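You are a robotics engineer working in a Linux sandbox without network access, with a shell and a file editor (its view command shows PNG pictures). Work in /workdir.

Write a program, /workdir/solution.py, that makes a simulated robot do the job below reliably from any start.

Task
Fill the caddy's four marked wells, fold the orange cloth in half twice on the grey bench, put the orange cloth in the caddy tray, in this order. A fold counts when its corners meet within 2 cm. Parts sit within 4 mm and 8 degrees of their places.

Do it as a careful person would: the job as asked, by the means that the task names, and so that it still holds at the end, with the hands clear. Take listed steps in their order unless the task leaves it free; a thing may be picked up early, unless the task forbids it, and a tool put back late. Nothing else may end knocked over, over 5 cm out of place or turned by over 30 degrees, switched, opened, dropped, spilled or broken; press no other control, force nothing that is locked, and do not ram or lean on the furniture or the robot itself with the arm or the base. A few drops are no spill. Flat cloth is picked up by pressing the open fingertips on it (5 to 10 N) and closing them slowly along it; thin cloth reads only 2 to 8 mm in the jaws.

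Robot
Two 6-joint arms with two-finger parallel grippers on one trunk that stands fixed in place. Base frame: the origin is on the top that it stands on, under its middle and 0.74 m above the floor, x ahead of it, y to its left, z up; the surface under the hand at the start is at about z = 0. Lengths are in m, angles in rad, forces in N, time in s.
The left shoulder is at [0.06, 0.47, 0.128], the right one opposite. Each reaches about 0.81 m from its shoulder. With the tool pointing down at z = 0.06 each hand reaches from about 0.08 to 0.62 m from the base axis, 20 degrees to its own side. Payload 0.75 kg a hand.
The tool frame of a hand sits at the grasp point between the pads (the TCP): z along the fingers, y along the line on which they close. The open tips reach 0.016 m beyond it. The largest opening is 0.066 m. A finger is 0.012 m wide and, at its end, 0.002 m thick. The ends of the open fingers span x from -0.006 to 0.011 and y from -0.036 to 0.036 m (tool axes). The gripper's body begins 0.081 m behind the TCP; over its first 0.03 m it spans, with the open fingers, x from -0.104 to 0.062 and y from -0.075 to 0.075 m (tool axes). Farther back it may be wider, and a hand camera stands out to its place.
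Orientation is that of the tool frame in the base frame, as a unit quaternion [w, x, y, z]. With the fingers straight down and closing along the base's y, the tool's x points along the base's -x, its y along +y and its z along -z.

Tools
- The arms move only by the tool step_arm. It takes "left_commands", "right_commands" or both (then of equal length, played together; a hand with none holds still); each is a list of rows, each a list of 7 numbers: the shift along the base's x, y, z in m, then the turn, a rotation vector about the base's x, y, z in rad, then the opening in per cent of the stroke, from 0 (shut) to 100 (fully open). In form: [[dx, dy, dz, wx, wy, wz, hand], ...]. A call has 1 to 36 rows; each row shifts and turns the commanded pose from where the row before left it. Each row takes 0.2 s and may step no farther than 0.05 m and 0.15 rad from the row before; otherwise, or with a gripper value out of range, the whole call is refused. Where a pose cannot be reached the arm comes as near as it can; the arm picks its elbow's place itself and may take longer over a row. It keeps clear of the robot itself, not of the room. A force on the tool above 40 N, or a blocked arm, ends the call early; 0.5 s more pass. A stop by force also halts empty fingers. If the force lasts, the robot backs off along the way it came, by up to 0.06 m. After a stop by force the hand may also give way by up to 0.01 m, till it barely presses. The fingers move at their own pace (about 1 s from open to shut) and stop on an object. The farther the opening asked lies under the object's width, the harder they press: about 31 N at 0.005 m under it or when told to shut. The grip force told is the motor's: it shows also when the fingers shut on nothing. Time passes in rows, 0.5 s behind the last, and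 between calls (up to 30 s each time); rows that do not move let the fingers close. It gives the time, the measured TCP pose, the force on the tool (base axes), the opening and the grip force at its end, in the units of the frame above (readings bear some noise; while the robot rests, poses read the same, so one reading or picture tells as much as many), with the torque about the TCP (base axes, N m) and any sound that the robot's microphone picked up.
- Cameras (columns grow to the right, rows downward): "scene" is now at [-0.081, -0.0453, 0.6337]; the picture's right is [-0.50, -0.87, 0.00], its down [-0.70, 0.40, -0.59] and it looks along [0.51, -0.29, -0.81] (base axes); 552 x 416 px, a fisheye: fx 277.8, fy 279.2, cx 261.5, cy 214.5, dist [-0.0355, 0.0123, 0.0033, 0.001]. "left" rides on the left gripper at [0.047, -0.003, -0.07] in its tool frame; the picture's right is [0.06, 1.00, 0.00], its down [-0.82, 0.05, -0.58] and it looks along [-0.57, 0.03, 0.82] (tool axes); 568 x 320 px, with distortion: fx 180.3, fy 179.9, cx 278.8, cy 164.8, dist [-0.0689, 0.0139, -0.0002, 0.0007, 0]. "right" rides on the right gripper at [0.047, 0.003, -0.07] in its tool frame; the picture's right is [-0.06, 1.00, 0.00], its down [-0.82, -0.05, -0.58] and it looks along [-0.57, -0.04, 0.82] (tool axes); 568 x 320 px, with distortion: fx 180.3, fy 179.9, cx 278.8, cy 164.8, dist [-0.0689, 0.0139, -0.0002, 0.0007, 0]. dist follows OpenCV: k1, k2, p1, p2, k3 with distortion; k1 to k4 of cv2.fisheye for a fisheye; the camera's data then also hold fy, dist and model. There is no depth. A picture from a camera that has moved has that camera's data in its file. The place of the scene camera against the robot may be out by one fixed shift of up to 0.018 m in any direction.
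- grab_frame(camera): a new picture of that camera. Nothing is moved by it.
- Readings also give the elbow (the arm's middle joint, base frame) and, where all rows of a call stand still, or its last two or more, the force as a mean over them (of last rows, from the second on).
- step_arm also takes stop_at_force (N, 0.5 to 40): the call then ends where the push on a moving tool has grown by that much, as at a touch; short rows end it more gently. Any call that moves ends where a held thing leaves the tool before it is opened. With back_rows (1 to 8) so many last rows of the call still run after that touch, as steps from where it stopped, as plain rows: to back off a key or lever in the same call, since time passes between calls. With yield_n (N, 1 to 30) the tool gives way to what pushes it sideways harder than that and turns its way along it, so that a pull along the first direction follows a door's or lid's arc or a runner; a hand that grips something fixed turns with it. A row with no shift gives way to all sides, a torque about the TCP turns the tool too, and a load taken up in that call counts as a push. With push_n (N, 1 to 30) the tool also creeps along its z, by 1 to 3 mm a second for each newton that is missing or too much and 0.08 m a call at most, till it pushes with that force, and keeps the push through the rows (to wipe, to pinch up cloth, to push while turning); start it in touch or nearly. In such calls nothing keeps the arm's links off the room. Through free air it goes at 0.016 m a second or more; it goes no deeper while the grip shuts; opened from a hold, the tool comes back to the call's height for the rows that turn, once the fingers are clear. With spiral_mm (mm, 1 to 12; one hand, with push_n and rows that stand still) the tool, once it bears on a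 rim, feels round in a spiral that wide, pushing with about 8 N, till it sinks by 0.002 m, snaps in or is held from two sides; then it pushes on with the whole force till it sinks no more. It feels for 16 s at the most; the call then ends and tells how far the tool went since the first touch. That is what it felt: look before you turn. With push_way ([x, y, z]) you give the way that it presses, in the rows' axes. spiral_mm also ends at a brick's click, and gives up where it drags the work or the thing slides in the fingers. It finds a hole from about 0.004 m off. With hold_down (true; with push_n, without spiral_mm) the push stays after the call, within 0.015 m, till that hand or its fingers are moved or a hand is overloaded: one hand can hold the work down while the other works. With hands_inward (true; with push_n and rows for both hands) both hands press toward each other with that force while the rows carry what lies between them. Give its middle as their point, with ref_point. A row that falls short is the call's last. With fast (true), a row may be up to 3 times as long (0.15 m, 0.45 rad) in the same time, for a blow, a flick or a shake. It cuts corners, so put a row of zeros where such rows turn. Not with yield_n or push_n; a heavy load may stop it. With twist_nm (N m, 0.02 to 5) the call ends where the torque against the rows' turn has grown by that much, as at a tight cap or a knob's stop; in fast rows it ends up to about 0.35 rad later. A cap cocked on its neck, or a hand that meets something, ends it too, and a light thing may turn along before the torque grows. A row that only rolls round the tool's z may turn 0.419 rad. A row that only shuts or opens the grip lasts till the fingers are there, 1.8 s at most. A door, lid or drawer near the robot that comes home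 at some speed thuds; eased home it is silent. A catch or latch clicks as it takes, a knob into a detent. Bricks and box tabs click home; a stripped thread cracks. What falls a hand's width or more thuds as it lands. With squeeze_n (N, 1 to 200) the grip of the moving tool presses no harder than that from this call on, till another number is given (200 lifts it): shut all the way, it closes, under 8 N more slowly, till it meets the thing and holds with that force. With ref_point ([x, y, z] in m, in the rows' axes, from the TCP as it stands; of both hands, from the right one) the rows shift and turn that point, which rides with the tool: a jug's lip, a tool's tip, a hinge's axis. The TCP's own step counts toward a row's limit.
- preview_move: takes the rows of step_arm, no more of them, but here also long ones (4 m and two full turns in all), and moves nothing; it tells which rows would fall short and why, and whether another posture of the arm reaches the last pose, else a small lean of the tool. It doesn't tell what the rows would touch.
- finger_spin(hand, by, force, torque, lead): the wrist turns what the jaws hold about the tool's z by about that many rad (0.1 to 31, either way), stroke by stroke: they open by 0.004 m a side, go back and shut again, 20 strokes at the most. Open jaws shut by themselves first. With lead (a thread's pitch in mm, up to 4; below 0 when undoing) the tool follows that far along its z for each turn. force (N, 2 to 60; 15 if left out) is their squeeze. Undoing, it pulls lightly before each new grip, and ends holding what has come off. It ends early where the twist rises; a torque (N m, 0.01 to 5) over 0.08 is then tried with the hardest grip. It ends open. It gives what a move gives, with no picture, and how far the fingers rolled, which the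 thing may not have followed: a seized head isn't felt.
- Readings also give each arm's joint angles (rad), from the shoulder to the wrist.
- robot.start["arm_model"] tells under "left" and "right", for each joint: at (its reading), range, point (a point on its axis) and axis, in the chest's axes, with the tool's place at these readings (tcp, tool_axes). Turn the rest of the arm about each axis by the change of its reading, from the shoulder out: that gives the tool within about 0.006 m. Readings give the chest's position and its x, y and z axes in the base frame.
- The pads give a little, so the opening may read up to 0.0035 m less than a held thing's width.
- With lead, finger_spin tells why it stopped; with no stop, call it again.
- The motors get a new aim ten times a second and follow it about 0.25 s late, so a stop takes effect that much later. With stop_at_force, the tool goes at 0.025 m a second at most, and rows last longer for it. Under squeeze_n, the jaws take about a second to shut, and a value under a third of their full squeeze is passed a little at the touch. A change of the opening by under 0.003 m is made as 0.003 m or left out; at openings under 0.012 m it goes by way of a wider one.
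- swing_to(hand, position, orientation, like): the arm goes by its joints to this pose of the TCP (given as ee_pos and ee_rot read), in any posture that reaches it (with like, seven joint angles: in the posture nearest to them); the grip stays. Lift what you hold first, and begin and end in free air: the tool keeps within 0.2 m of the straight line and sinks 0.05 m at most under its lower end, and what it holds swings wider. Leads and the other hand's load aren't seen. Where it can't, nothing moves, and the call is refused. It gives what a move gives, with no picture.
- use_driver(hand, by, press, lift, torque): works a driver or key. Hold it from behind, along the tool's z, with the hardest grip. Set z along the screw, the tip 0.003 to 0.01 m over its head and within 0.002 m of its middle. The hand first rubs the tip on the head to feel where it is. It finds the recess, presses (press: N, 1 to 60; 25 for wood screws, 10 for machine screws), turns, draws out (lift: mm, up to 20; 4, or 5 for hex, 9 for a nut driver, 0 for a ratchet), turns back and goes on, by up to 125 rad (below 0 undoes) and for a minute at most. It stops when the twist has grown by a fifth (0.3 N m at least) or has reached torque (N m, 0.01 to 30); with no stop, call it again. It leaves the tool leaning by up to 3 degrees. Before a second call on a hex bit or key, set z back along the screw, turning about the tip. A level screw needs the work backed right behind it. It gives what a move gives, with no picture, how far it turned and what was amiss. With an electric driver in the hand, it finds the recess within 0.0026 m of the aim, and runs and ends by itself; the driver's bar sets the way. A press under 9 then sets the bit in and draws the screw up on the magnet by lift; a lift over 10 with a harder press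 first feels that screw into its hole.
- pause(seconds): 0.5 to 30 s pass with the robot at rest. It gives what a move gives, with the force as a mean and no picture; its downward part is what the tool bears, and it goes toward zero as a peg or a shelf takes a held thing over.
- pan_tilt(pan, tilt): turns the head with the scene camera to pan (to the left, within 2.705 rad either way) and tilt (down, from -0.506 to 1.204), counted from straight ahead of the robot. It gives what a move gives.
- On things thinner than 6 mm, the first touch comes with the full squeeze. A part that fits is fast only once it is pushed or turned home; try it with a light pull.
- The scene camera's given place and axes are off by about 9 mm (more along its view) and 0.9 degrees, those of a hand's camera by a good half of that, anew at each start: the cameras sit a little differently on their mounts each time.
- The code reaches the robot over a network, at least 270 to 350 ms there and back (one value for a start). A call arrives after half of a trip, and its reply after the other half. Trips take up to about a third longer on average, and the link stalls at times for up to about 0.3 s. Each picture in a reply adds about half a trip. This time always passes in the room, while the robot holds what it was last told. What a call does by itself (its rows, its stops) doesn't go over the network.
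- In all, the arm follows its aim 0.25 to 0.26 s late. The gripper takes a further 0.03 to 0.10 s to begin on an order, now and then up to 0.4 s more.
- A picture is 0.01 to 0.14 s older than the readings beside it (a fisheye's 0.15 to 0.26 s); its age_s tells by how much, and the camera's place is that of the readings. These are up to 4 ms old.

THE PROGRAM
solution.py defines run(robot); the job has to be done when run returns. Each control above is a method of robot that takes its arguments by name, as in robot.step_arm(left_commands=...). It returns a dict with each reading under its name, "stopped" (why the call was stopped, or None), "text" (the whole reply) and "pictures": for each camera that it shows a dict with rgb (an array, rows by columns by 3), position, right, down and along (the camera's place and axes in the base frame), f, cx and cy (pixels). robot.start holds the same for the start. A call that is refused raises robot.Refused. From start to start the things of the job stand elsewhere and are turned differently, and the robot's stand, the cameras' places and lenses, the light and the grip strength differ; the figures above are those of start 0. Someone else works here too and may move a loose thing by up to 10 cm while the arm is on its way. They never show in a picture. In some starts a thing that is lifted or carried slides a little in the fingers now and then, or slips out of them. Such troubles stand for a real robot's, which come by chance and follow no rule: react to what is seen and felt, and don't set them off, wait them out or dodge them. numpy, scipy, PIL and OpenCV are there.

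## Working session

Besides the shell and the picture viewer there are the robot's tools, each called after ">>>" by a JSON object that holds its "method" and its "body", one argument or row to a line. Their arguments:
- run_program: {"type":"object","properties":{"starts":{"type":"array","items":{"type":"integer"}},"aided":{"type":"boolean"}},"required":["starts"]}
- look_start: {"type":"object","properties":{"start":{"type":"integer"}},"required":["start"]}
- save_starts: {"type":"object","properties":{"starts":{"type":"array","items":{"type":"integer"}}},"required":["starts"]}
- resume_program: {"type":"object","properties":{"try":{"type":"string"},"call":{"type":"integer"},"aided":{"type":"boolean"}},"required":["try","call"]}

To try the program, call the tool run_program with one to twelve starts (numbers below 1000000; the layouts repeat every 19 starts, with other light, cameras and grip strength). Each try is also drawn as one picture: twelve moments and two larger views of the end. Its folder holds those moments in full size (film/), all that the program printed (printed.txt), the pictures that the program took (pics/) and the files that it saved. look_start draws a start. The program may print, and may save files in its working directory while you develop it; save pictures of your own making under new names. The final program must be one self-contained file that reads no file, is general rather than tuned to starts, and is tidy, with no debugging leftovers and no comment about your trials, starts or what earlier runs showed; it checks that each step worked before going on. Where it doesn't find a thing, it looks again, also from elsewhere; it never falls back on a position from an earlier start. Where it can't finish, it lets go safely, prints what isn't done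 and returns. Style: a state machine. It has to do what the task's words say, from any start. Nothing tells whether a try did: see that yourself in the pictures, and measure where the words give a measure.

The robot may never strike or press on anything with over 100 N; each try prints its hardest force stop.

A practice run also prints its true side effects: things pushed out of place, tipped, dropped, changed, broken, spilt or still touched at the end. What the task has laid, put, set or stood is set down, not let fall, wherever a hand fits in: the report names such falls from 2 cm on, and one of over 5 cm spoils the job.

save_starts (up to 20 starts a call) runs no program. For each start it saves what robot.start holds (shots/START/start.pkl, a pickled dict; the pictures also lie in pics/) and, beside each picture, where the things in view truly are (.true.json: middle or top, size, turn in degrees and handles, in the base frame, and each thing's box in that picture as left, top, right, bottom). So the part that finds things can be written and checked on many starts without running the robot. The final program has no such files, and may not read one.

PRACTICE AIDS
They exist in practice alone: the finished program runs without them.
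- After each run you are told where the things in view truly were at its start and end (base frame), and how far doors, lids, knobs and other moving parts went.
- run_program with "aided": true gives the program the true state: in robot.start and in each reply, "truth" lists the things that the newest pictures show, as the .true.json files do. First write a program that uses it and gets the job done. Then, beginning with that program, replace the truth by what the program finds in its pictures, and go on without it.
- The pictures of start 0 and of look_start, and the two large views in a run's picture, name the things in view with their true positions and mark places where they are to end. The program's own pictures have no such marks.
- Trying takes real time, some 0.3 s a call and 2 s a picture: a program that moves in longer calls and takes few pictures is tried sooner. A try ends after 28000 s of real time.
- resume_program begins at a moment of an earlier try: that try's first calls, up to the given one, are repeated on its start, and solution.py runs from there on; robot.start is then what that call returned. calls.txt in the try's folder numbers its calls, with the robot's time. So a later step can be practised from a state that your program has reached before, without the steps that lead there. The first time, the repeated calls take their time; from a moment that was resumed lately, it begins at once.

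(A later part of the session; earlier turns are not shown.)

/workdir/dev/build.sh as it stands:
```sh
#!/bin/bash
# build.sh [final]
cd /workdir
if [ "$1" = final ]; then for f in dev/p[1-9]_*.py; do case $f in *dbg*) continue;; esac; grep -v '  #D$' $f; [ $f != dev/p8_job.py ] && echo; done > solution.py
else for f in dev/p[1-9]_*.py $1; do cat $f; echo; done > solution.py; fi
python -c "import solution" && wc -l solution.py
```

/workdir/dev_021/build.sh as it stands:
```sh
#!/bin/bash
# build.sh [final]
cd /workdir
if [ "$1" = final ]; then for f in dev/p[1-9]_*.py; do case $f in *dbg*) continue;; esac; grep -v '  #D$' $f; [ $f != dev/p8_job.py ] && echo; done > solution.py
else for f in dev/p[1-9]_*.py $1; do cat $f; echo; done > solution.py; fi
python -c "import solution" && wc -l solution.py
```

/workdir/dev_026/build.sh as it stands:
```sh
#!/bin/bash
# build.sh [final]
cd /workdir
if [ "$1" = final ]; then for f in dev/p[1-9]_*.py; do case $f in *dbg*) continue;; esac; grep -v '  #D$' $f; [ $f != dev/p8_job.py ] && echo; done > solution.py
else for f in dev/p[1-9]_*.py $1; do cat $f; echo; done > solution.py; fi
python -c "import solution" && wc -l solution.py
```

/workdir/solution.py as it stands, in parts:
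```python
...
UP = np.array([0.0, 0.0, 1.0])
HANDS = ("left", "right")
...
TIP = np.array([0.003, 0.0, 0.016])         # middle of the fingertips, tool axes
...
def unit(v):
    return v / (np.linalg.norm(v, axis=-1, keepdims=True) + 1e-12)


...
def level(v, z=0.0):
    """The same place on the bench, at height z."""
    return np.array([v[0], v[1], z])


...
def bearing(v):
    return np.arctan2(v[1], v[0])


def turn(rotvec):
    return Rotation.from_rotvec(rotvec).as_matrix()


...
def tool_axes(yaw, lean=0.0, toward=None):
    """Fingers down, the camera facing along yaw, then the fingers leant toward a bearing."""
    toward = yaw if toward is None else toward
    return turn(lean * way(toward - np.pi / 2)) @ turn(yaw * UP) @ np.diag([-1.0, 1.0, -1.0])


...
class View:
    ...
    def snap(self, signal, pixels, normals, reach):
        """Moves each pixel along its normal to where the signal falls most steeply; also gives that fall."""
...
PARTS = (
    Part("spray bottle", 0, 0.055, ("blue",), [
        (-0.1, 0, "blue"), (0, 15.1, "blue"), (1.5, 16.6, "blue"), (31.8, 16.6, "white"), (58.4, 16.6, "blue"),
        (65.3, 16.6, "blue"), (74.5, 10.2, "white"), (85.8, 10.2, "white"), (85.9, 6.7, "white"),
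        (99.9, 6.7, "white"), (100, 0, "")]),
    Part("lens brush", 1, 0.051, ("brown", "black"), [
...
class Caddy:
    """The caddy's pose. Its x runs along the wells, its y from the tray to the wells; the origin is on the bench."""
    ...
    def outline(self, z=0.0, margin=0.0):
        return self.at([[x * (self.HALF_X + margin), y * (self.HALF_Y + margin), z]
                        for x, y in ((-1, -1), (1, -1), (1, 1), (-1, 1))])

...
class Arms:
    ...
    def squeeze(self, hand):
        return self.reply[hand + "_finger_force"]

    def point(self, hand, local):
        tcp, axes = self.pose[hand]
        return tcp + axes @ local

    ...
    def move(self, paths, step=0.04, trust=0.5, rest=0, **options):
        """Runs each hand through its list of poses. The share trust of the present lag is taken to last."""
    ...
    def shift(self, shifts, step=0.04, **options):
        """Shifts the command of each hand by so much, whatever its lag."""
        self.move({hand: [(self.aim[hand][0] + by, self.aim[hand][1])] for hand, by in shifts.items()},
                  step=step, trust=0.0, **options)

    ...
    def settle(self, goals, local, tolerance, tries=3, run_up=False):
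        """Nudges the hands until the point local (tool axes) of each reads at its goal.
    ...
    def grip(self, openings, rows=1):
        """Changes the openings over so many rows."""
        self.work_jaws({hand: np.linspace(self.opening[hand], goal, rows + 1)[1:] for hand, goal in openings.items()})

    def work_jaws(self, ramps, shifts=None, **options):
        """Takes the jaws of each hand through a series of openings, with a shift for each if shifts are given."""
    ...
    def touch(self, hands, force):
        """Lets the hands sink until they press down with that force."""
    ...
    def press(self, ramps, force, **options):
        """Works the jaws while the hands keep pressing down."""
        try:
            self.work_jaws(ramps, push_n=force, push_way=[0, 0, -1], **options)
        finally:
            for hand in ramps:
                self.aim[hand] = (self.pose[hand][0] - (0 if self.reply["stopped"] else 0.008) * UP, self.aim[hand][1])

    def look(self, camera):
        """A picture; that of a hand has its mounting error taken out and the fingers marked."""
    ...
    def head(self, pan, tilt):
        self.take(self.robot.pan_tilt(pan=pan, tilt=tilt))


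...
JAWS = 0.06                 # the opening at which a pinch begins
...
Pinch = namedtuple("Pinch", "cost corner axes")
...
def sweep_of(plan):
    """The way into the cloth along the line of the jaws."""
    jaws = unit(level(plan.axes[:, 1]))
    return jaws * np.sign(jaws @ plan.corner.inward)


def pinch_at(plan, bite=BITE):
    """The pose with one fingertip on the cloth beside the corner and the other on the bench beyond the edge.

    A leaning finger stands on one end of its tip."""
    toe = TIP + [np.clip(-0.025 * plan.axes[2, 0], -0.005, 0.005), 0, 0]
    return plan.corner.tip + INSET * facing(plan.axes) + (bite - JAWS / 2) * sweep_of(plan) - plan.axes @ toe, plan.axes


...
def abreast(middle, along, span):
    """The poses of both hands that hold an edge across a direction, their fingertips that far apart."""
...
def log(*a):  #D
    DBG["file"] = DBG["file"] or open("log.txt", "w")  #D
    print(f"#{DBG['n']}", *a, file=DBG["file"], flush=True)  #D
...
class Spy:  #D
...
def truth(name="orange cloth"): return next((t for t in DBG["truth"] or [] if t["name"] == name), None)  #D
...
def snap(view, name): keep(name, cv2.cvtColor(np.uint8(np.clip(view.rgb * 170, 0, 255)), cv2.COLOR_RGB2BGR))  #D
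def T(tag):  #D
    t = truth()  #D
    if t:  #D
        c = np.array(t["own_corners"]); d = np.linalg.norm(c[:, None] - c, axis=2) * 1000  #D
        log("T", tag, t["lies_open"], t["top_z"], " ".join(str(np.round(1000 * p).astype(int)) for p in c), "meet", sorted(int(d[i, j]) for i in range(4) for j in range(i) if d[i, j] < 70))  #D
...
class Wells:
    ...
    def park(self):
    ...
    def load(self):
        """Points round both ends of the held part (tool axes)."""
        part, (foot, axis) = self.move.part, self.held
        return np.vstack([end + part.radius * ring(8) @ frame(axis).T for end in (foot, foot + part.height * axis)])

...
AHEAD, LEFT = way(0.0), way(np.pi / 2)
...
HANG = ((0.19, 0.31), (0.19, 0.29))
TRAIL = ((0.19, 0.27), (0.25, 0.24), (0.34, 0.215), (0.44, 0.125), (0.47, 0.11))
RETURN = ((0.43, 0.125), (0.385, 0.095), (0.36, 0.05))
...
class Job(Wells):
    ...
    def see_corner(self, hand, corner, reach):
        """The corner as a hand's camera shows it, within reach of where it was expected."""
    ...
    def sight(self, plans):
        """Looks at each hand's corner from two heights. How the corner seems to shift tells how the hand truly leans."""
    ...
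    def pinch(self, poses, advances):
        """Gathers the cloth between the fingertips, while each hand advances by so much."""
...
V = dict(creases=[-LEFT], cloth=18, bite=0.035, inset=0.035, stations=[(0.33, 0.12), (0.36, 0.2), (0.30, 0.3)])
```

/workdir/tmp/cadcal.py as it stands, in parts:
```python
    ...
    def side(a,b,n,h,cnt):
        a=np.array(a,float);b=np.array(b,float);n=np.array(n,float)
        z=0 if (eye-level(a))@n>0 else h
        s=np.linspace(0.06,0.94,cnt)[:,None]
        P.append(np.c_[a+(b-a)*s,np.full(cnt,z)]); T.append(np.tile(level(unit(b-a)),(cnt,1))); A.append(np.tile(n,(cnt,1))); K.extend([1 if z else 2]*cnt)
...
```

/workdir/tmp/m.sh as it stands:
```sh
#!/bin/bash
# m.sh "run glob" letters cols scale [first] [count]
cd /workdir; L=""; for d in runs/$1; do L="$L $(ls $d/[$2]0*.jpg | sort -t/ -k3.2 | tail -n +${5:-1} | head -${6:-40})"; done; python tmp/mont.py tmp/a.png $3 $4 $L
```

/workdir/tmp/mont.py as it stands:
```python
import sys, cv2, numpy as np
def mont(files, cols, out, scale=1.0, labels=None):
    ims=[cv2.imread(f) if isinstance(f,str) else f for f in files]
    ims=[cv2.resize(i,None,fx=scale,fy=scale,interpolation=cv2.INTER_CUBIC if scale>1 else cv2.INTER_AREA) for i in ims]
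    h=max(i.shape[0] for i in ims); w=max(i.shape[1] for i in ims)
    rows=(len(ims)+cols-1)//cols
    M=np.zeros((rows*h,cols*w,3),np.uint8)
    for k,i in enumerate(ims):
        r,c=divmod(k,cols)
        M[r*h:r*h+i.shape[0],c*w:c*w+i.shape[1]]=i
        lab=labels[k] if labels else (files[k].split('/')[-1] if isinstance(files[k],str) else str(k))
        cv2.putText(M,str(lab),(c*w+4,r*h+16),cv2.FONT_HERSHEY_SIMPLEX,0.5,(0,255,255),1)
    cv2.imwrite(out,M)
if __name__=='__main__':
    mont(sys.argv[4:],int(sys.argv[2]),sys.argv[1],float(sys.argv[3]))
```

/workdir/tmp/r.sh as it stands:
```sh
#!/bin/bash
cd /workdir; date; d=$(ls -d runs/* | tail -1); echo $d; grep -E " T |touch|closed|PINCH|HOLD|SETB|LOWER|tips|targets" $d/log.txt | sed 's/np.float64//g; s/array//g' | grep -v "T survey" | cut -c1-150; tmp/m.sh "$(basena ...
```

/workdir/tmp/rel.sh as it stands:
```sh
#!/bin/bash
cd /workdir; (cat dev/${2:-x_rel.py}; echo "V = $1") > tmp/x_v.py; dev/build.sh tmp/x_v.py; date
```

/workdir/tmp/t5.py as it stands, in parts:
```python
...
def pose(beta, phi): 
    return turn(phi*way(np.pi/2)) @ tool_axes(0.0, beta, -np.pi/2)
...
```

```bash
cd /workdir; cat dev/p8_job.py | sed -n 1,200p
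```

```text
# ---------------------------------------------------------------- the job

PARK = {"left": (np.array([0.22, 0.5, 0.25]), tool_axes(0.0)), "right": (np.array([0.25, -0.47, 0.25]), tool_axes(0.0))}
LOOKOUTS = (("right", (0.28, -0.2, 0.3)), ("left", (0.28, 0.15, 0.3)), ("right", (0.45, -0.2, 0.26)),
            ("left", (0.45, 0.15, 0.26)))
SLIDES = [(slid, turned) for turned in (0.0, 0.2, -0.2, 0.45, -0.45)        # how a part may have moved in the fingers
          for slid in (0.0, 0.007, 0.014, 0.021, 0.028, 0.035, 0.042, -0.007)]
PART_TRIES = 12


class Wells:
    """A state machine: each state does one step, checks it and returns the state that follows."""

    def __init__(self, robot):
        self.arms = Arms(robot)
        self.caddy = None
        self.caddy_seen = None          # the caddy as the scene camera has it
        self.caddy_error = None         # the caddy as the right hand has it, in the axes of caddy_seen
        self.parts = {}                 # where each part was last seen
        self.seated = set()
        self.misses = []                # (part, place) where a closer look did not find it
        self.tries = Counter()
        self.move = None                # the move under way
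        self.held = None                # pose of the held part in tool axes
        self.clutter = np.zeros((0, 4))

    # ------------------------------------------------------------ shared steps

    def obstacles(self, but=None):
        rows = [POLE, self.clutter] + [footprint(part, pose) for part, pose in self.parts.items() if part is not but]
        if self.caddy is not None:
            corners = self.caddy.outline(margin=-0.004)
            for a, b in zip(corners, np.roll(corners, 1, axis=0)):
                rows += [[[*spot[:2], 0.004, Caddy.TOP]] for spot in np.linspace(a, b, 12)]
        return np.vstack(rows)

    def travel(self, hand, goal, load=None, but=None, step=0.045):
        """Takes a hand, with the points of its load (tool axes), to a pose over whatever stands between."""
        points = hand_points(self.arms.opening[hand])
        points = points if load is None else np.vstack([points, load])
        self.arms.move({hand: route(hand, self.arms.pose[hand], goal, points, self.obstacles(but))}, step)

    def park(self):
        arms, paths = self.arms, {}
        for hand in HANDS:
            tcp, axes = arms.pose[hand]
            if np.linalg.norm(tcp - PARK[hand][0]) > 0.04:
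                start = (level(tcp, max(tcp[2], 0.2)), axes)
                poses = route(hand, start, PARK[hand], hand_points(STROKE), self.obstacles())
                paths[hand] = [start] + poses + poses[-1:] * (4 - len(poses))
        if paths:
            arms.move(paths, 0.048)

    def overview(self):
        """Parks the hands and takes a scene picture, in which the caddy is found anew."""
        self.park()
        for pan in (0.0, -0.45, 0.45):
            self.arms.head(pan, 1.0)
            view = self.arms.look("scene")
            if self.seated:
                middle, yaws, spread = self.caddy.origin, self.caddy.yaw + np.arange(-0.6, 0.61, 0.15), 0.16
            else:
                middle, yaws, spread = np.array([0.38, -0.1, 0.0]), np.arange(0, 6.28, 0.17), 0.33
            score, caddy = Caddy.search(view, middle, yaws, spread)
            log("overview caddy", score)  #D
            if score > 0.3:
                self.caddy_seen = Caddy.search(view, caddy.origin, caddy.yaw + np.arange(-0.15, 0.16, 0.02), 0.02)[1]
                self.place_caddy(self.caddy_seen)
                return view
        raise Setback("the caddy is not in sight")

    def place_caddy(self, caddy):
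        self.caddy = caddy
        self.parts.update({part: caddy.seat(part) for part in self.seated})

    def map_clutter(self, view, but_cloth=False):
        """Notes where the bench is not bare, leaving out the caddy and the parts."""
        plan = Plan((0.36, 0.0), 0.62, 0.004)
        known = np.any([view.mask("teal", 0.5)] + [part.cover(view, pose, 0.008) for part, pose in self.parts.items()], 0)
        if but_cloth:
            cloth = cv2.morphologyEx(np.uint8(view.mask("orange")), cv2.MORPH_OPEN, np.ones((4, 4), np.uint8))
            known |= cv2.dilate(cloth, np.ones((9, 9), np.uint8)) > 0
        busy = plan.lay(view, ((view.sat > 0.14) | (view.val < 0.55)) & ~known) > 0.5
        busy &= plan.fill(self.caddy.outline(margin=0.03)) == 0
        busy &= (plan.points[..., 0] > 0.08) & (plan.points[..., 0] < WALL_X - 0.03)
        spots, counts = np.unique(np.round(plan.points[busy][:, :2] / 0.02), axis=0, return_counts=True)
        spots = 0.02 * spots[counts > 2]
        soft = view.holds(view.mask("orange"), view.project(np.c_[spots, np.zeros(len(spots))]))
        self.clutter = np.c_[spots, np.full(len(spots), 0.01), np.where(soft, 0.03, 0.042)]

    # ------------------------------------------------------------ filling the wells

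    def locate(self, view, part):
        """Looks for a part anywhere in a picture but in its well, standing or lying; gives the fit and its pose."""
        def doubt(spot):
            failed = sum(other is part and np.linalg.norm(level(spot - place)) < 0.08 for other, place in self.misses)
            return 0.15 * failed + (0.3 if abs(spot[1]) > 0.42 else 0) + (1 if abs(spot[1]) > 0.7 else 0)

        free = view.free
        view.free = free & ~np.any([other.cover(view, self.caddy.seat(other), 0.006) for other in self.seated] + [~free], 0)
        score, pose = part.search(view, doubt)
        if score < 0.6 or self.tries[part]:
            fallen = part.search(view, doubt, lying=True)
            log("lying", fallen)  #D
            score, pose = max((score, pose), (fallen[0] - 0.05, fallen[1]), key=first)
        view.free = free
        log("locate", part.name, score, pose)  #D
        return score, pose

    def in_well(self, view, part):
        """How well the picture fits the part standing in its well."""
        free, view.free = view.free, view.free & ~view.mask("teal", 0.5)
        score, _ = part.slide(view, self.caddy.seat(part), 0.007, 0.001)
        view.free = free
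        log("in_well", part.name, score)  #D
        return score

    def survey(self):
        """Finds the caddy and the parts. One that was seated may be hidden; it counts unless it is seen elsewhere."""
        view = self.overview()
        self.parts = {}
        for part in PARTS:
            inside = self.in_well(view, part)
            score, pose = self.locate(view, part) if inside < 0.4 else (0.0, None)
            if score > (0.65 if part in self.seated else 0.35) and (
                    inside < 0.15 or np.linalg.norm(pose.foot - self.caddy.seat(part).foot) > 0.02):
                self.seated.discard(part)
                self.parts[part] = pose
            elif inside > 0.15:
                self.seated.add(part)
        self.place_caddy(self.caddy)
        self.map_clutter(view)
        if len(self.seated) == len(PARTS):
            return self.survey_cloth
        return self.choose_part if len(self.parts) == len(PARTS) else self.search_bench

    def search_bench(self):
        """Looks through the hand cameras for the parts that the scene camera does not show."""
        for hand, point in LOOKOUTS:
            missing = [part for part in PARTS if part not in self.parts]
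            if missing:
                self.arms.opening[hand] = STROKE
                self.travel(hand, (np.array(point), tool_axes(outward(hand, np.array(point)), 0.1)))
                view = self.arms.look(hand)
                for part in missing:
                    score, pose = self.locate(view, part)
                    if score > 0.3:
                        self.parts[part] = pose
                self.park()
        return self.choose_part

    def plan_for(self, part):
        """Straight into the well if that is comfortable, else first to a better place or back onto its foot."""
        pose, obstacles = self.parts[part], self.obstacles(part)
        if pose.axis[2] < 0.7:
            spots = free_spots(obstacles, self.caddy, level(pose.foot), 4)
            move = plan_move(part, pose, [Pose(spot, UP) for spot in spots], HANDS, (0.95, 1.05, 1.15), obstacles)
            turned = [Pose(spot + part.radius * UP - part.grip * axis, axis) for spot in spots[:2] for axis in ring(10)]
            if not np.isfinite(move.cost):
                turned = [goal for goal in turned if any(
                    best_grasp(hand, part, goal, 1.0, obstacles)[0] < 5 for hand in HANDS)]
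                move = plan_move(part, pose, turned, HANDS, (1.57, 1.3, 1.85, 1.05, 2.1), obstacles)
            return move
        move = plan_move(part, pose, [self.caddy.seat(part)], ["right"], (0.2, 0.1, 0.0, 0.3, 0.4, 0.5, 0.6), obstacles)
        if move.cost > 6:
            spots = free_spots(obstacles, self.caddy, np.array([0.25, -0.1, 0.0]), 3)
            goals = [Pose(spot, UP) for spot in spots if np.linalg.norm(spot - pose.foot) > 0.06]
            relay = plan_move(part, pose, goals, HANDS, (0.2, 0.0, 0.4, 0.6, 0.8), obstacles)
            move = min(move, relay._replace(cost=relay.cost + 6 + 3 * self.tries[part]), key=first)
        return move

    def choose_part(self):
        """Takes the far wells first, so that the hand camera has the empty ones under it."""
        waiting = [part for part in self.parts if part not in self.seated and self.tries[part] < PART_TRIES]
        for part in sorted(waiting, key=lambda part: -np.linalg.norm(self.caddy.seat(part).foot - SHOULDER["right"])):
            self.move = self.plan_for(part)
            log("plan", part.name, self.move.cost, self.move.hand, self.move.goal)  #D
            if np.isfinite(self.move.cost):
                self.tries[part] += 1
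                return self.approach_part
        return None

    def see_part(self, view, part, tracking):
        """Finds a loose part in a hand camera's picture, where it was last seen or near there."""
        def upright(pose):
            return np.r_[pose.axis[:2] / 0.05, pose.foot[2] / 0.012]

        def fallen(pose):
            return np.r_[pose.axis[2] / 0.1, (pose.foot[2] - part.radius) / 0.012]

        last = self.parts[part]
        best = part.fit(view, last, upright if last.axis[2] > 0.7 else fallen) if tracking else (0.0, None)
        for lying in (False, True):
            if best[0] < 0.5:
                score, pose = part.search(view, lambda spot: int(np.linalg.norm(level(spot - last.foot)) > 0.18), lying)
                if score > 0.35:
                    best = max(best, part.fit(view, pose, fallen if lying else upright), key=first)
        log("see_part", part.name, best)  #D
        if best[1]: draw(view, part.edges(view, best[1])[1])  #D
        return best[1] if best[0] > 0.4 else None
```

```bash
cd /workdir; grep -E " T |tips" runs/050_start7/log.txt | cut -c1-170; ls runs/050_start7 runs/050_start7/film | head -60; tmp/m.sh '050_start7' wv 3 1 >/dev/null
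```

```text
#7 T survey 0.49 0.018 [252 206   3] [251 205   1] [526 214   6] [520 213  11] meet [2, 7]
#11 T before 0.49 0.018 [252 206   3] [251 205   1] [526 214   6] [520 213  11] meet [2, 7]
#15 T pinched 0.47 0.02 [250 201   6] [251 201   3] [525 211   6] [519 210  11] meet [3, 7]
#17 T peeled 0.45 0.038 [262 186  22] [265 182   1] [535 218   5] [529 217  10] meet [7, 21]
#18 T hang 0.39 0.116 [288 157  97] [283 116  68] [507 218   5] [502 216  10] meet [7, 50]
#18   tips [0.3321 0.0922 0.0983] 0.0038
#21 T hang 0.24 0.216 [309 140 197] [313 104 176] [461 177   6] [459 173  11] meet [6, 41]
#21   tips [0.3646 0.0989 0.1965] 0.0038
#24 T hang 0.1 0.32 [248 134 305] [259  90 284] [306 165  43] [316 163  45] meet [10, 49]
#24   tips [0.3072 0.1032 0.299 ] 0.0038
#27 T tilted 0.1 0.32 [244 134 301] [262  91 277] [311 172  44] [321 169  46] meet [10, 52]
runs/050_start7:
calls.txt
data.pkl
film
film.png
h0009.jpg
h0011.jpg
log.txt
pics
printed.txt
s0007.jpg
solution.py
v0020.jpg
v0023.jpg
v0026.jpg
v0029.jpg
w0016.jpg
w0019.jpg
w0022.jpg
w0025.jpg
w0028.jpg

runs/050_start7/film:
00_481s.png
01_481s.png
02_481s.png
03_485s.png
04_487s.png
05_511s.png
06_511s.png
07_515s.png
08_520s.png
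09_524s.png
10_524s.png
11_524s.png
```

View /workdir/tmp/a.png

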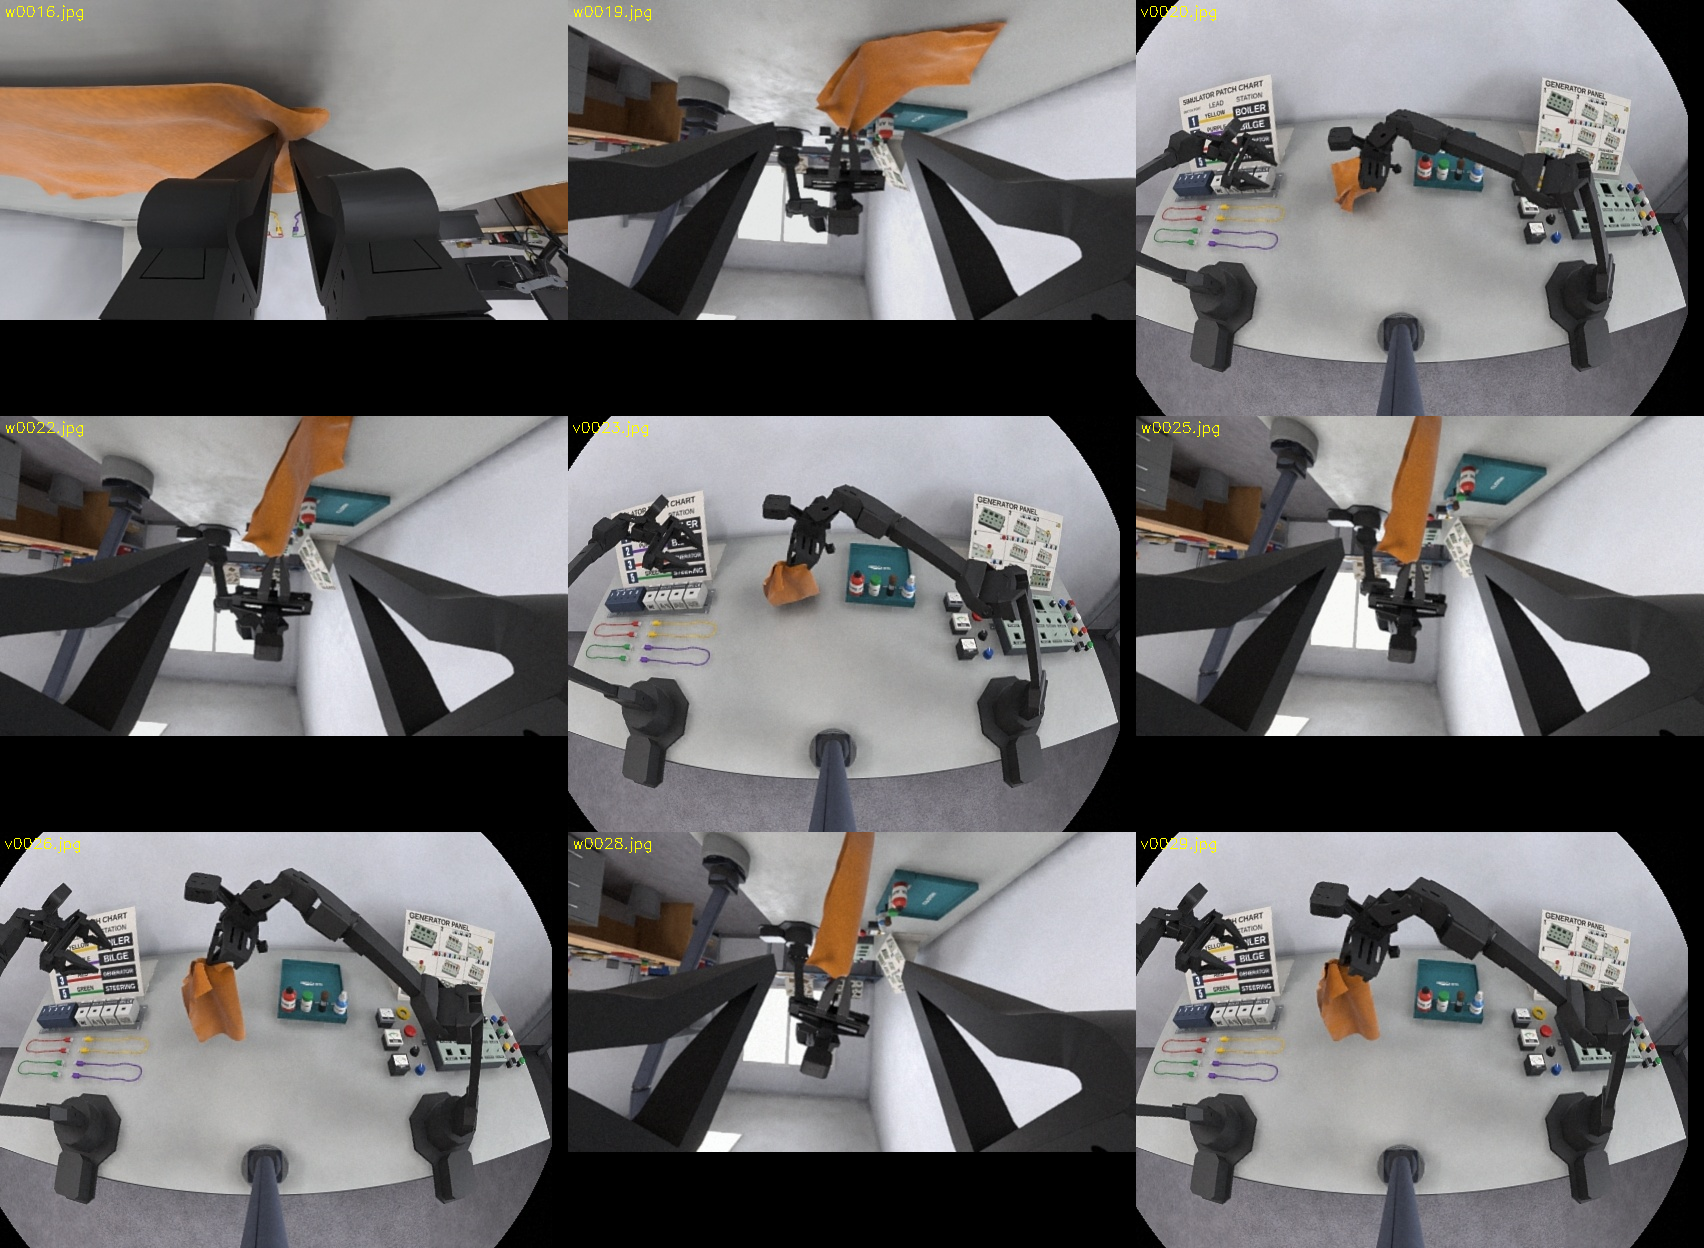

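```bash
cd /workdir; for d in runs/0[2-5]*_start7; do echo "$d: $(grep -E '^V = ' $d/solution.py | cut -c1-200)"; done; cat dev/x_one.py | head -48; python - <<'E'
import pickle,glob
s=pickle.load(open(glob.glob('/workdir/shots/0/start.pkl')[0],'rb'))
print(s['arm_model']['left'])
E
```

```text
runs/031_start7: 
runs/032_start7: V = dict(var=[(0,0,0,1),(0.015,0,0,0),(0.03,0,0,1),(0.03,0.35,0,0),(0.03,-0.35,0,0),(0.03,0,0.5,0),(0.03,0,1.0,0),(0.03,0,0,0)])
runs/033_start7: V = dict(lean=0.55, across=0.016, inner=0.032, jaws=0.046, adv=0.023, dip=0.05, set=dict(short=0.004))
runs/034_start7: V = dict(lean=0.6, across=0.016, inner=0.030, jaws=0.046, adv=0.023, dip=0.05, x0=0.18, arc=[(0.03,0.07),(0.11,0.115),(0.16,0.09),(0.19,0.06)], set=dict(short=0.015))
runs/035_start7: V = dict(lean=0.6, across=0.016, inner=0.026, jaws=0.042, adv=0.021, dip=0.05, x0=0.18, arc=[(0.017,0.056),(0.0625,0.097),(0.125,0.115),(0.1875,0.1),(0.222,0.068)], z=0.022, open=0.014, out=[(0,0,0.06
runs/036_start7: V = dict(lean=0.6, across=0.016, inner=0.026, jaws=0.042, adv=0.021, dip=0.05, x0=0.18, arc=[(0.025,0.056),(0.0675,0.092),(0.125,0.11),(0.1875,0.1),(0.222,0.068)], z=0.022, open=0.014, out=[(0,0,0.06)
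runs/037_start7: V = dict(lean=0.6, across=0.016, inner=0.026, jaws=0.042, adv=0.026, dip=0.05, x0=0.18, arc=[(0.025,0.056),(0.0675,0.088),(0.115,0.10),(0.165,0.088),(0.195,0.06)], z=0.021, open=0.016, out=[(0.02,0,-0
runs/038_start7: V = dict(creases=[-LEFT], cloth=18)
runs/040_start7: V = dict(creases=[-LEFT], cloth=18)
runs/041_start7: V = dict(creases=[-LEFT], cloth=18, steps=[('press',0.01,0),('end',0.055,1),('spine',0.118,1),('end',0.055,1)])
runs/042_start7: V = dict(creases=[-LEFT], cloth=18)
runs/043_start7: V = dict(creases=[-LEFT], cloth=18, bite=0.048, unroll=0.036)
runs/044_start7: V = dict(creases=[-LEFT], cloth=18, bite=0.035, d=0.062)
runs/045_start7: V = dict(creases=[-LEFT], cloth=18, bite=0.038, shut=0.009)
runs/046_start7: V = dict(creases=[-LEFT], cloth=18)
runs/047_start7: V = dict(creases=[-LEFT], cloth=18, jaws=0.064, inset=0.012, p1=[(-0.06, 0.125), (-0.04, 0.105), (0.02, 0.075)], p2=[(0.06, 0.04), (0.09, 0.018)], adv=0.005)
runs/048_start7: V = dict(creases=[-LEFT], cloth=18, bite=0.035)
runs/049_start7: V = dict(creases=[-LEFT], cloth=18, jaws=0.055, bite=0.065, unroll=0.058, back=0.01)
runs/050_start7: V = dict(creases=[-LEFT], cloth=18, bite=0.035, inset=0.035, stations=[(0.33, 0.12), (0.36, 0.2), (0.30, 0.3)])
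class X(Job):
    def begin(self):
        self.park(); self.arms.head(0.0, 1.0); self.arms.look("scene")
        c, t = np.array(truth("teal caddy")["centre"]), np.array(truth("caddy tray")["top"])
        self.caddy = Caddy(level(c), turn((bearing(c - t) - np.pi / 2) * UP)); self.seated = set(PARTS)
        self.creases = V.get("creases", []); self.tries["cloth"] = V.get("cloth", 7); self.tries["setback"] = 8
        return self.survey_cloth

    def see_side(self, hand, middle, out):
        outline = Outline(self.arms.look(hand), middle, 0.12, 0.001)
        along = np.cross(UP, out)
        normals = np.cross(unit(np.roll(outline.points, -3, 0) - np.roll(outline.points, 3, 0)), UP)
        near = outline.points[outline.seen & (normals @ out > 0.8) & (np.abs((outline.points - middle) @ along) < 0.045)]
        near = near[np.argsort(near @ along)]
        point, direction, stray = fit_line(near)
        log("SIDE", point, np.degrees(bearing(np.cross(direction, UP))), stray, len(near))
        return point + direction * ((middle - point) @ direction), np.cross(direction, UP)

    def judge_strip(self):
        arms, hand = self.arms, "left"
        end = min(self.outline.sides(), key=lambda side: side.out[0])
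        c = np.array(truth()["own_corners"]); a, b = level(c[1]), level(c[2]); s = unit(b - a); right = np.cross(s, UP)
        spot = a + V["d"] * right
        axes = tool_axes(bearing(right))
        self.reach_for({hand: (spot + 0.035 * UP - axes @ TIP, axes)}, STROKE)
        spot, out = self.see_side(hand, spot, -s)
        axes = turn(np.cross(self.tilt(hand, spot, axes), UP)) @ axes
        T("before")
        bite = V["bite"]
        self.pinch({hand: (spot + (bite - JAWS / 2) * s - axes @ TIP, axes)}, {hand: JAWS / 2 * s})
        T("pinched"); snap(arms.look(hand), "w")
        origin = level(arms.point(hand, TIP))
        arms.shift({hand: 0.035 * UP + 0.02 * s}, 0.015); T("peeled"); snap(arms.look(hand), "w")
        self.check_hold([hand])
        way_ = SIDE - bite - V.get("unroll", 0.045)
        def go(stations, step=0.02, **k):
            arms.move({hand: [(origin + d * s + h * UP - axes @ TIP, axes) for d, h in stations]}, step, **k)
        go(FLIP[:3] * [way_, 1]); T("mid"); snap(arms.look(hand), "w")
        go(FLIP[3:] * [way_, 1]); T("short"); snap(arms.look(hand), "w")
        go([(way_, 0.021)], 0.01, trust=1.0); T("down"); log("tips", arms.point(hand, TIP))
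        arms.grip({hand: 0.016}); T("opened")
        arms.shift({hand: 0.045 * s - 0.004 * UP}, 0.01); T("wiped")
        arms.opening[hand] = STROKE
        arms.shift({hand: 0.06 * UP}, 0.03); T("FOLD2"); snap(arms.look(hand), "w")
        arms.shift({hand: -0.07 * s - 0.05 * right}, 0.03); snap(arms.look(hand), "w")
        return None
def run(robot):
    x = X(Spy(robot)); x.run(x.begin)
{'at': [0.98873, 0.80966, 0.0, 0.34994, 0.0007, 1.99997, 0.9821], 'range': [[-3.05433, 3.05433], [-1.81514, 1.22173], [0.0, 0.0], [0.03491, 3.10669], [-3.05433, 3.05433], [-1.8326, 2.19911], [-3.05433, 3.05433]], 'point': [[0.06, 0.47, -0.048], [0.06, 0.47, 0.0], [0.06, 0.47, 0.0], [0.202, 0.2542, 0.1638], [0.3028, 0.1011, 0.2438], [0.3532, 0.0245, 0.2837], [0.3521, 0.0261, 0.179]], 'axis': [[0.0, 0.0, -1.0], [0.8354, 0.5497, 0.0], [0.0, 0.0, 0.0], [0.8354, 0.5497, 0.0], [-0.5039, 0.7657, -0.3997], [0.8355, 0.5495, -0.0006], [0.0105, -0.0148, 0.9998]], 'slides': [False, False, False, False, False, False, False], 'tcp': [0.3511, 0.0275, 0.084], 'tool_axes': [[-0.9999, 0.006, 0.0098], [0.0062, 0.9999, 0.0147], [-0.0097, 0.0147, -0.9998]]}
```

```bash
cd /workdir; cat > dev/x_scoop.py <<'E'
def side_axes(along, beta, roll=0.0):
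    b = bearing(along)
    return tool_axes(b - np.pi + roll, beta, b - np.pi / 2)

def under(axes, gap):
    return TIP + [0, -np.sign(axes[2, 1]) * (gap / 2 + 0.001), 0]

class X(Job):
    def begin(self):
        self.park(); self.arms.head(0.0, 1.0); self.arms.look("scene")
        c, t = np.array(truth("teal caddy")["centre"]), np.array(truth("caddy tray")["top"])
        self.caddy = Caddy(level(c), turn((bearing(c - t) - np.pi / 2) * UP)); self.seated = set(PARTS)
        self.creases = V.get("creases", []); self.tries["cloth"] = V.get("cloth", 7); self.tries["setback"] = 9
        return self.survey_cloth

    def pics(self, *names):
        for h in names: snap(self.arms.look(h), "w")

    def scoop(self):
        arms = self.arms
        sides = self.outline.sides()
        end = min(sides, key=lambda side: side.out[0])
        along = unit(sides[[side is end for side in sides].index(True) - 2].middle - end.middle)
        left = np.cross(UP, along)
        poses = abreast(end.middle, along, 0.085)
        plans = self.sight({hand: Pinch(0.0, corner, poses[hand][1]) for hand, corner in zip(HANDS, (end.left, end.right))})
        T("before")
        corner, spine = plans["left"].corner.tip, plans["right"].corner.tip
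        width = (corner - spine) @ left
        wide, narrow, gap = V["wide"], V["narrow"], V["gap"]
        axes = side_axes(along, V["beta"])
        apex = corner + (V["outer"] + wide - narrow / 2 + V.get("off", 0.0)) * along
        arms.opening.update(left=gap, right=wide)
        raxes = plans["right"].axes
        toe = TIP + [np.clip(-0.025 * raxes[2, 0], -0.005, 0.005), 0, 0]
        spot = corner + (V["outer"] + wide / 2) * along - V["from_edge"] * left - raxes @ toe
        start = apex + 0.012 * left - axes @ under(axes, gap)
        arms.move({"left": [(start + 0.05 * UP + 0.02 * left, axes), (start + 0.008 * UP, axes)],
                   "right": [(spot + 0.03 * UP, raxes), (spot + 0.007 * UP, raxes)]}, 0.02, 1.0)
        arms.settle({"left": start + 0.008 * UP, "right": spot + 0.007 * UP}, np.zeros(3), np.array([0.003, 0.003, 0.006]))
        arms.touch(HANDS, 6)
        log("  tips", arms.point("left", under(axes, gap)), arms.point("right", toe), arms.reply["left_joint angles"] if "left_joint angles" in arms.reply else list(arms.reply))
        self.pics("left")
        ramp = np.linspace(wide, narrow, 5)[1:]
        arms.press({"right": ramp}, 7, shifts={"right": np.tile((wide - narrow) / 8 * along, (4, 1))})
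        T("arched"); self.pics("left", "right")
        goal = apex - V["depth"] * left
        arms.shift({"left": level(goal - arms.point("left", under(axes, gap)))}, 0.008, push_n=3, push_way=[0, 0, -1])
        log("  tips", arms.point("left", under(axes, gap)), goal)
        T("under"); self.pics("left", "right")
        arms.aim["left"] = (arms.pose["left"][0], arms.aim["left"][1])
        down = axes[:, 1] * -np.sign(axes[2, 1])
        try:
            arms.work_jaws({"left": np.linspace(gap, 0, 7)[1:]}, {"left": np.tile((gap / 2 * down + V["rise"] * UP) / 6, (6, 1))})
        except Setback as e:
            arms.grip({"left": 0.0})
        log("  tips", arms.point("left", TIP), arms.gap("left"), arms.squeeze("left"))
        T("gripped"); self.pics("left", "right")
        arms.press({"right": np.linspace(narrow, wide - 0.006, 4)[1:]}, 5, shifts={"right": np.tile(-(wide - narrow - 0.006) / 6 * along, (3, 1))})
        T("reopened")
        arms.shift({"right": 0.04 * UP}, 0.02)
        T("right off"); self.pics("left", "right")
        plan = plans["right"]
        arms.opening["right"] = JAWS
        arms.move({"right": [(pinch_at(plan)[0] + 0.025 * UP, plan.axes)]}, 0.025, 1.0)
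        plan = plan._replace(corner=self.see_corner("right", plan.corner, 0.03))
        self.pinch({"right": pinch_at(plan)}, {"right": JAWS / 2 * sweep_of(plan)})
        T("pinched"); self.pics("left", "right")
        return along, left

    def judge_strip(self):
        arms = self.arms
        along, left = self.scoop()
        tips = {hand: arms.point(hand, TIP) for hand in HANDS}
        rel = tips["left"] - tips["right"]
        span, ahead = rel @ left, rel @ along
        log("PINCH", span, ahead, [(arms.gap(h), arms.squeeze(h)) for h in HANDS])
        def go(stations, origin, along, step=0.02, **k):
            left, paths = np.cross(UP, along), {hand: [] for hand in HANDS}
            for d, h, beta, roll in stations:
                p, axes = origin + d * along + h * UP, side_axes(along, beta, roll)
                paths["left"].append((p + span / 2 * left + ahead * (np.cos(roll) * along - np.sin(roll) * UP) - axes @ TIP, axes))
                axes = tool_axes(bearing(left), V.get("rlean", 0.45))
                paths["right"].append((p - span / 2 * left - axes @ TIP, axes))
            arms.move(paths, step, **k)
        b = V["beta"]
        go([(0.02, 0.04, b, 0.3)], level(tips["right"]) + span / 2 * left, along); T("peeled"); self.pics("left", "right")
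        o = self.lane * LEFT
        B = V.get("hbeta", 1.2)
        go([(0.33, 0.18, B, 1.2)], o, AHEAD, 0.025)
        go([(x, z, B, 1.5) for x, z in HANG], o, AHEAD, 0.035, rest=6); T("hang"); self.pics("scene")
        go([(x, z, B, 1.6) for x, z in TRAIL], o, AHEAD); T("trailed"); self.pics("scene")
        go([(x, z, be, r) for (x, z), be, r in zip(RETURN, (B, 1.0, b), (1.4, 0.9, 0.5))], o, AHEAD); T("short"); self.pics("left", "right", "scene")
        c = np.array(truth()["own_corners"]); tip = arms.point("left", TIP)
        low = c[np.argsort(c[:, 2])[:2]].mean(0)
        log("  targets", low, tip)
        reach = V["reach"]
        o = level(low) - (V["depth"] + span / 2) * LEFT + (reach - ahead) * AHEAD
        go([(-0.008, 0.04, b, 0.3), (0.0, 0.02, b, 0.0)], o, AHEAD, 0.01, trust=1.0)
        arms.settle({hand: arms.aim[hand][0] for hand in HANDS}, np.zeros(3), np.array([0.002, 0.002, 0.004]))
        T("down"); log("  tips", [arms.point(h, TIP) for h in HANDS]); self.pics("left", "right")
        arms.work_jaws({"right": np.linspace(0.01, 0.06, 6)}, {"right": np.tile(-0.005 * AHEAD, (6, 1))})
        T("opened right")
        axes = arms.pose["left"][1]; up = axes[:, 1] * np.sign(axes[2, 1])
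        arms.work_jaws({"left": np.linspace(0.01, 0.03, 3)}, {"left": np.tile(0.004 * up, (3, 1))})
        T("opened left")
        arms.shift({"left": 0.04 * LEFT}, 0.01); T("out")
        arms.shift({h: 0.06 * UP for h in HANDS}, 0.03); T("FOLD2")
        self.pics("left", "right")
        return None
def run(robot):
    x = X(Spy(robot)); x.run(x.begin)
E
tmp/rel.sh "dict(creases=[-LEFT], cloth=18, wide=0.06, narrow=0.038, gap=0.04, beta=0.82, outer=0.005, from_edge=0.06, depth=0.018, rise=0.006, reach=0.035)" x_scoop.py; python -c "import ast;ast.parse(open('/workdir/solution.py').read())"
```

```text
2080 solution.py
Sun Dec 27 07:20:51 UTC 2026
```

>>> {"method": "resume_program", "body": {
  "try": "031_start7",
  "call": 251,
  "aided": true
}}

```text
start 7: the program ran to its end; ended at 501 s after 15 calls; force stops 0; side effects: none; picture: runs/051_start7/film.png
truly, at the start (base frame, m): teal caddy middle [0.529, -0.148, 0.014], turned 85.0 degrees; small spray bottle middle [0.457, 0.096, 0.05], turned 63.0 degrees; lens brush middle [0.273, -0.11, 0.048], turned 42.0 degrees; swab tube middle [0.235, -0.026, 0.04], turned -132.0 degrees; air duster can middle [0.123, -0.139, 0.05], turned 26.0 degrees; orange cloth middle [0.307, 0.12, 0.019], its own corners [[0.244, 0.206, 0.03], [0.286, 0.12, 0.001], [0.255, 0.084, 0.006], [0.375, 0.183, 0.001]], 26% lying open; grey bench top [0.341, -0.025, 0.0], turned -90.0 degrees; caddy tray top [0.557, -0.151, 0.004], turned 85.0 degrees; white panel meter middle [0.326, -0.36, 0.021], turned -90.0 degrees; black panel meter middle [0.246, -0.36, 0.021], turned -90.0 degrees; grey panel meter middle [0.406, -0.36, 0.021], turned -90.0 degrees; yellow patch lead middle [0.326, 0.434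, 0.003]; purple patch lead middle [0.238, 0.434, 0.003]; black pointer knob middle [0.298, -0.438, 0.01], turned -90.0 degrees; red mushroom head middle [0.364, -0.438, 0.013], turned -90.0 degrees; blue pointer knob middle [0.237, -0.438, 0.01], turned -90.0 degrees
truly, at the end (base frame, m): teal caddy middle [0.528, -0.149, 0.014], turned 84.0 degrees; small spray bottle middle [0.423, -0.214, 0.054], turned 43.0 degrees; lens brush middle [0.428, -0.163, 0.052], turned 48.0 degrees; swab tube middle [0.433, -0.117, 0.044], turned -123.0 degrees; air duster can middle [0.437, -0.067, 0.054], turned 7.0 degrees; orange cloth middle [0.39, 0.146, 0.003], its own corners [[0.252, 0.206, 0.003], [0.251, 0.205, 0.001], [0.526, 0.214, 0.006], [0.52, 0.213, 0.011]], 49% lying open; grey bench top [0.341, -0.025, 0.0], turned -90.0 degrees; caddy tray top [0.556, -0.151, 0.004], turned 84.0 degrees; yellow patch lead middle [0.326, 0.434, 0.003]; purple patch lead middle [0.238, 0.434, 0.003]; yellow network plug middle [0.305, 0.569, 0.007], turned 0.0 degrees; purple network plug middle [0.259, 0.569, 0.007], turned 0.0 degrees; yellow network plug middle [0.347, 0.569, 0.007], turned 0.0 degrees; purple network plug middle [0.217, 0.569, 0.007], turned 0.0 degrees; red network plug middle [0.305, 0.651, 0.007], turned -180.0 degrees; green network plug middle [0.259, 0.651, 0.007], turned 180.0 degrees
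```

```bash
cd /workdir; tmp/r.sh w
```

```text
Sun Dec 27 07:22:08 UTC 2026
runs/051_start7
#13 T before 0.49 0.018 [252 206   3] [251 205   1] [526 214   6] [520 213  11] meet [2, 7]
#15 SETBACK the arm fell short of its aimls: cannot access 'runs/051_start7/[w]0*.jpg': No such file or directory
Traceback (most recent call last):
  File "/workdir/tmp/mont.py", line 15, in <module>
    mont(sys.argv[4:],int(sys.argv[2]),sys.argv[1],float(sys.argv[3]))
    ~~~~^^^^^^^^^^^^^^^^^^^^^^^^^^^^^^^^^^^^^^^^^^^^^^^^^^^^^^^^^^^^^^
  File "/workdir/tmp/mont.py", line 5, in mont
    h=max(i.shape[0] for i in ims); w=max(i.shape[1] for i in ims)
ValueError: max() iterable argument is empty
```

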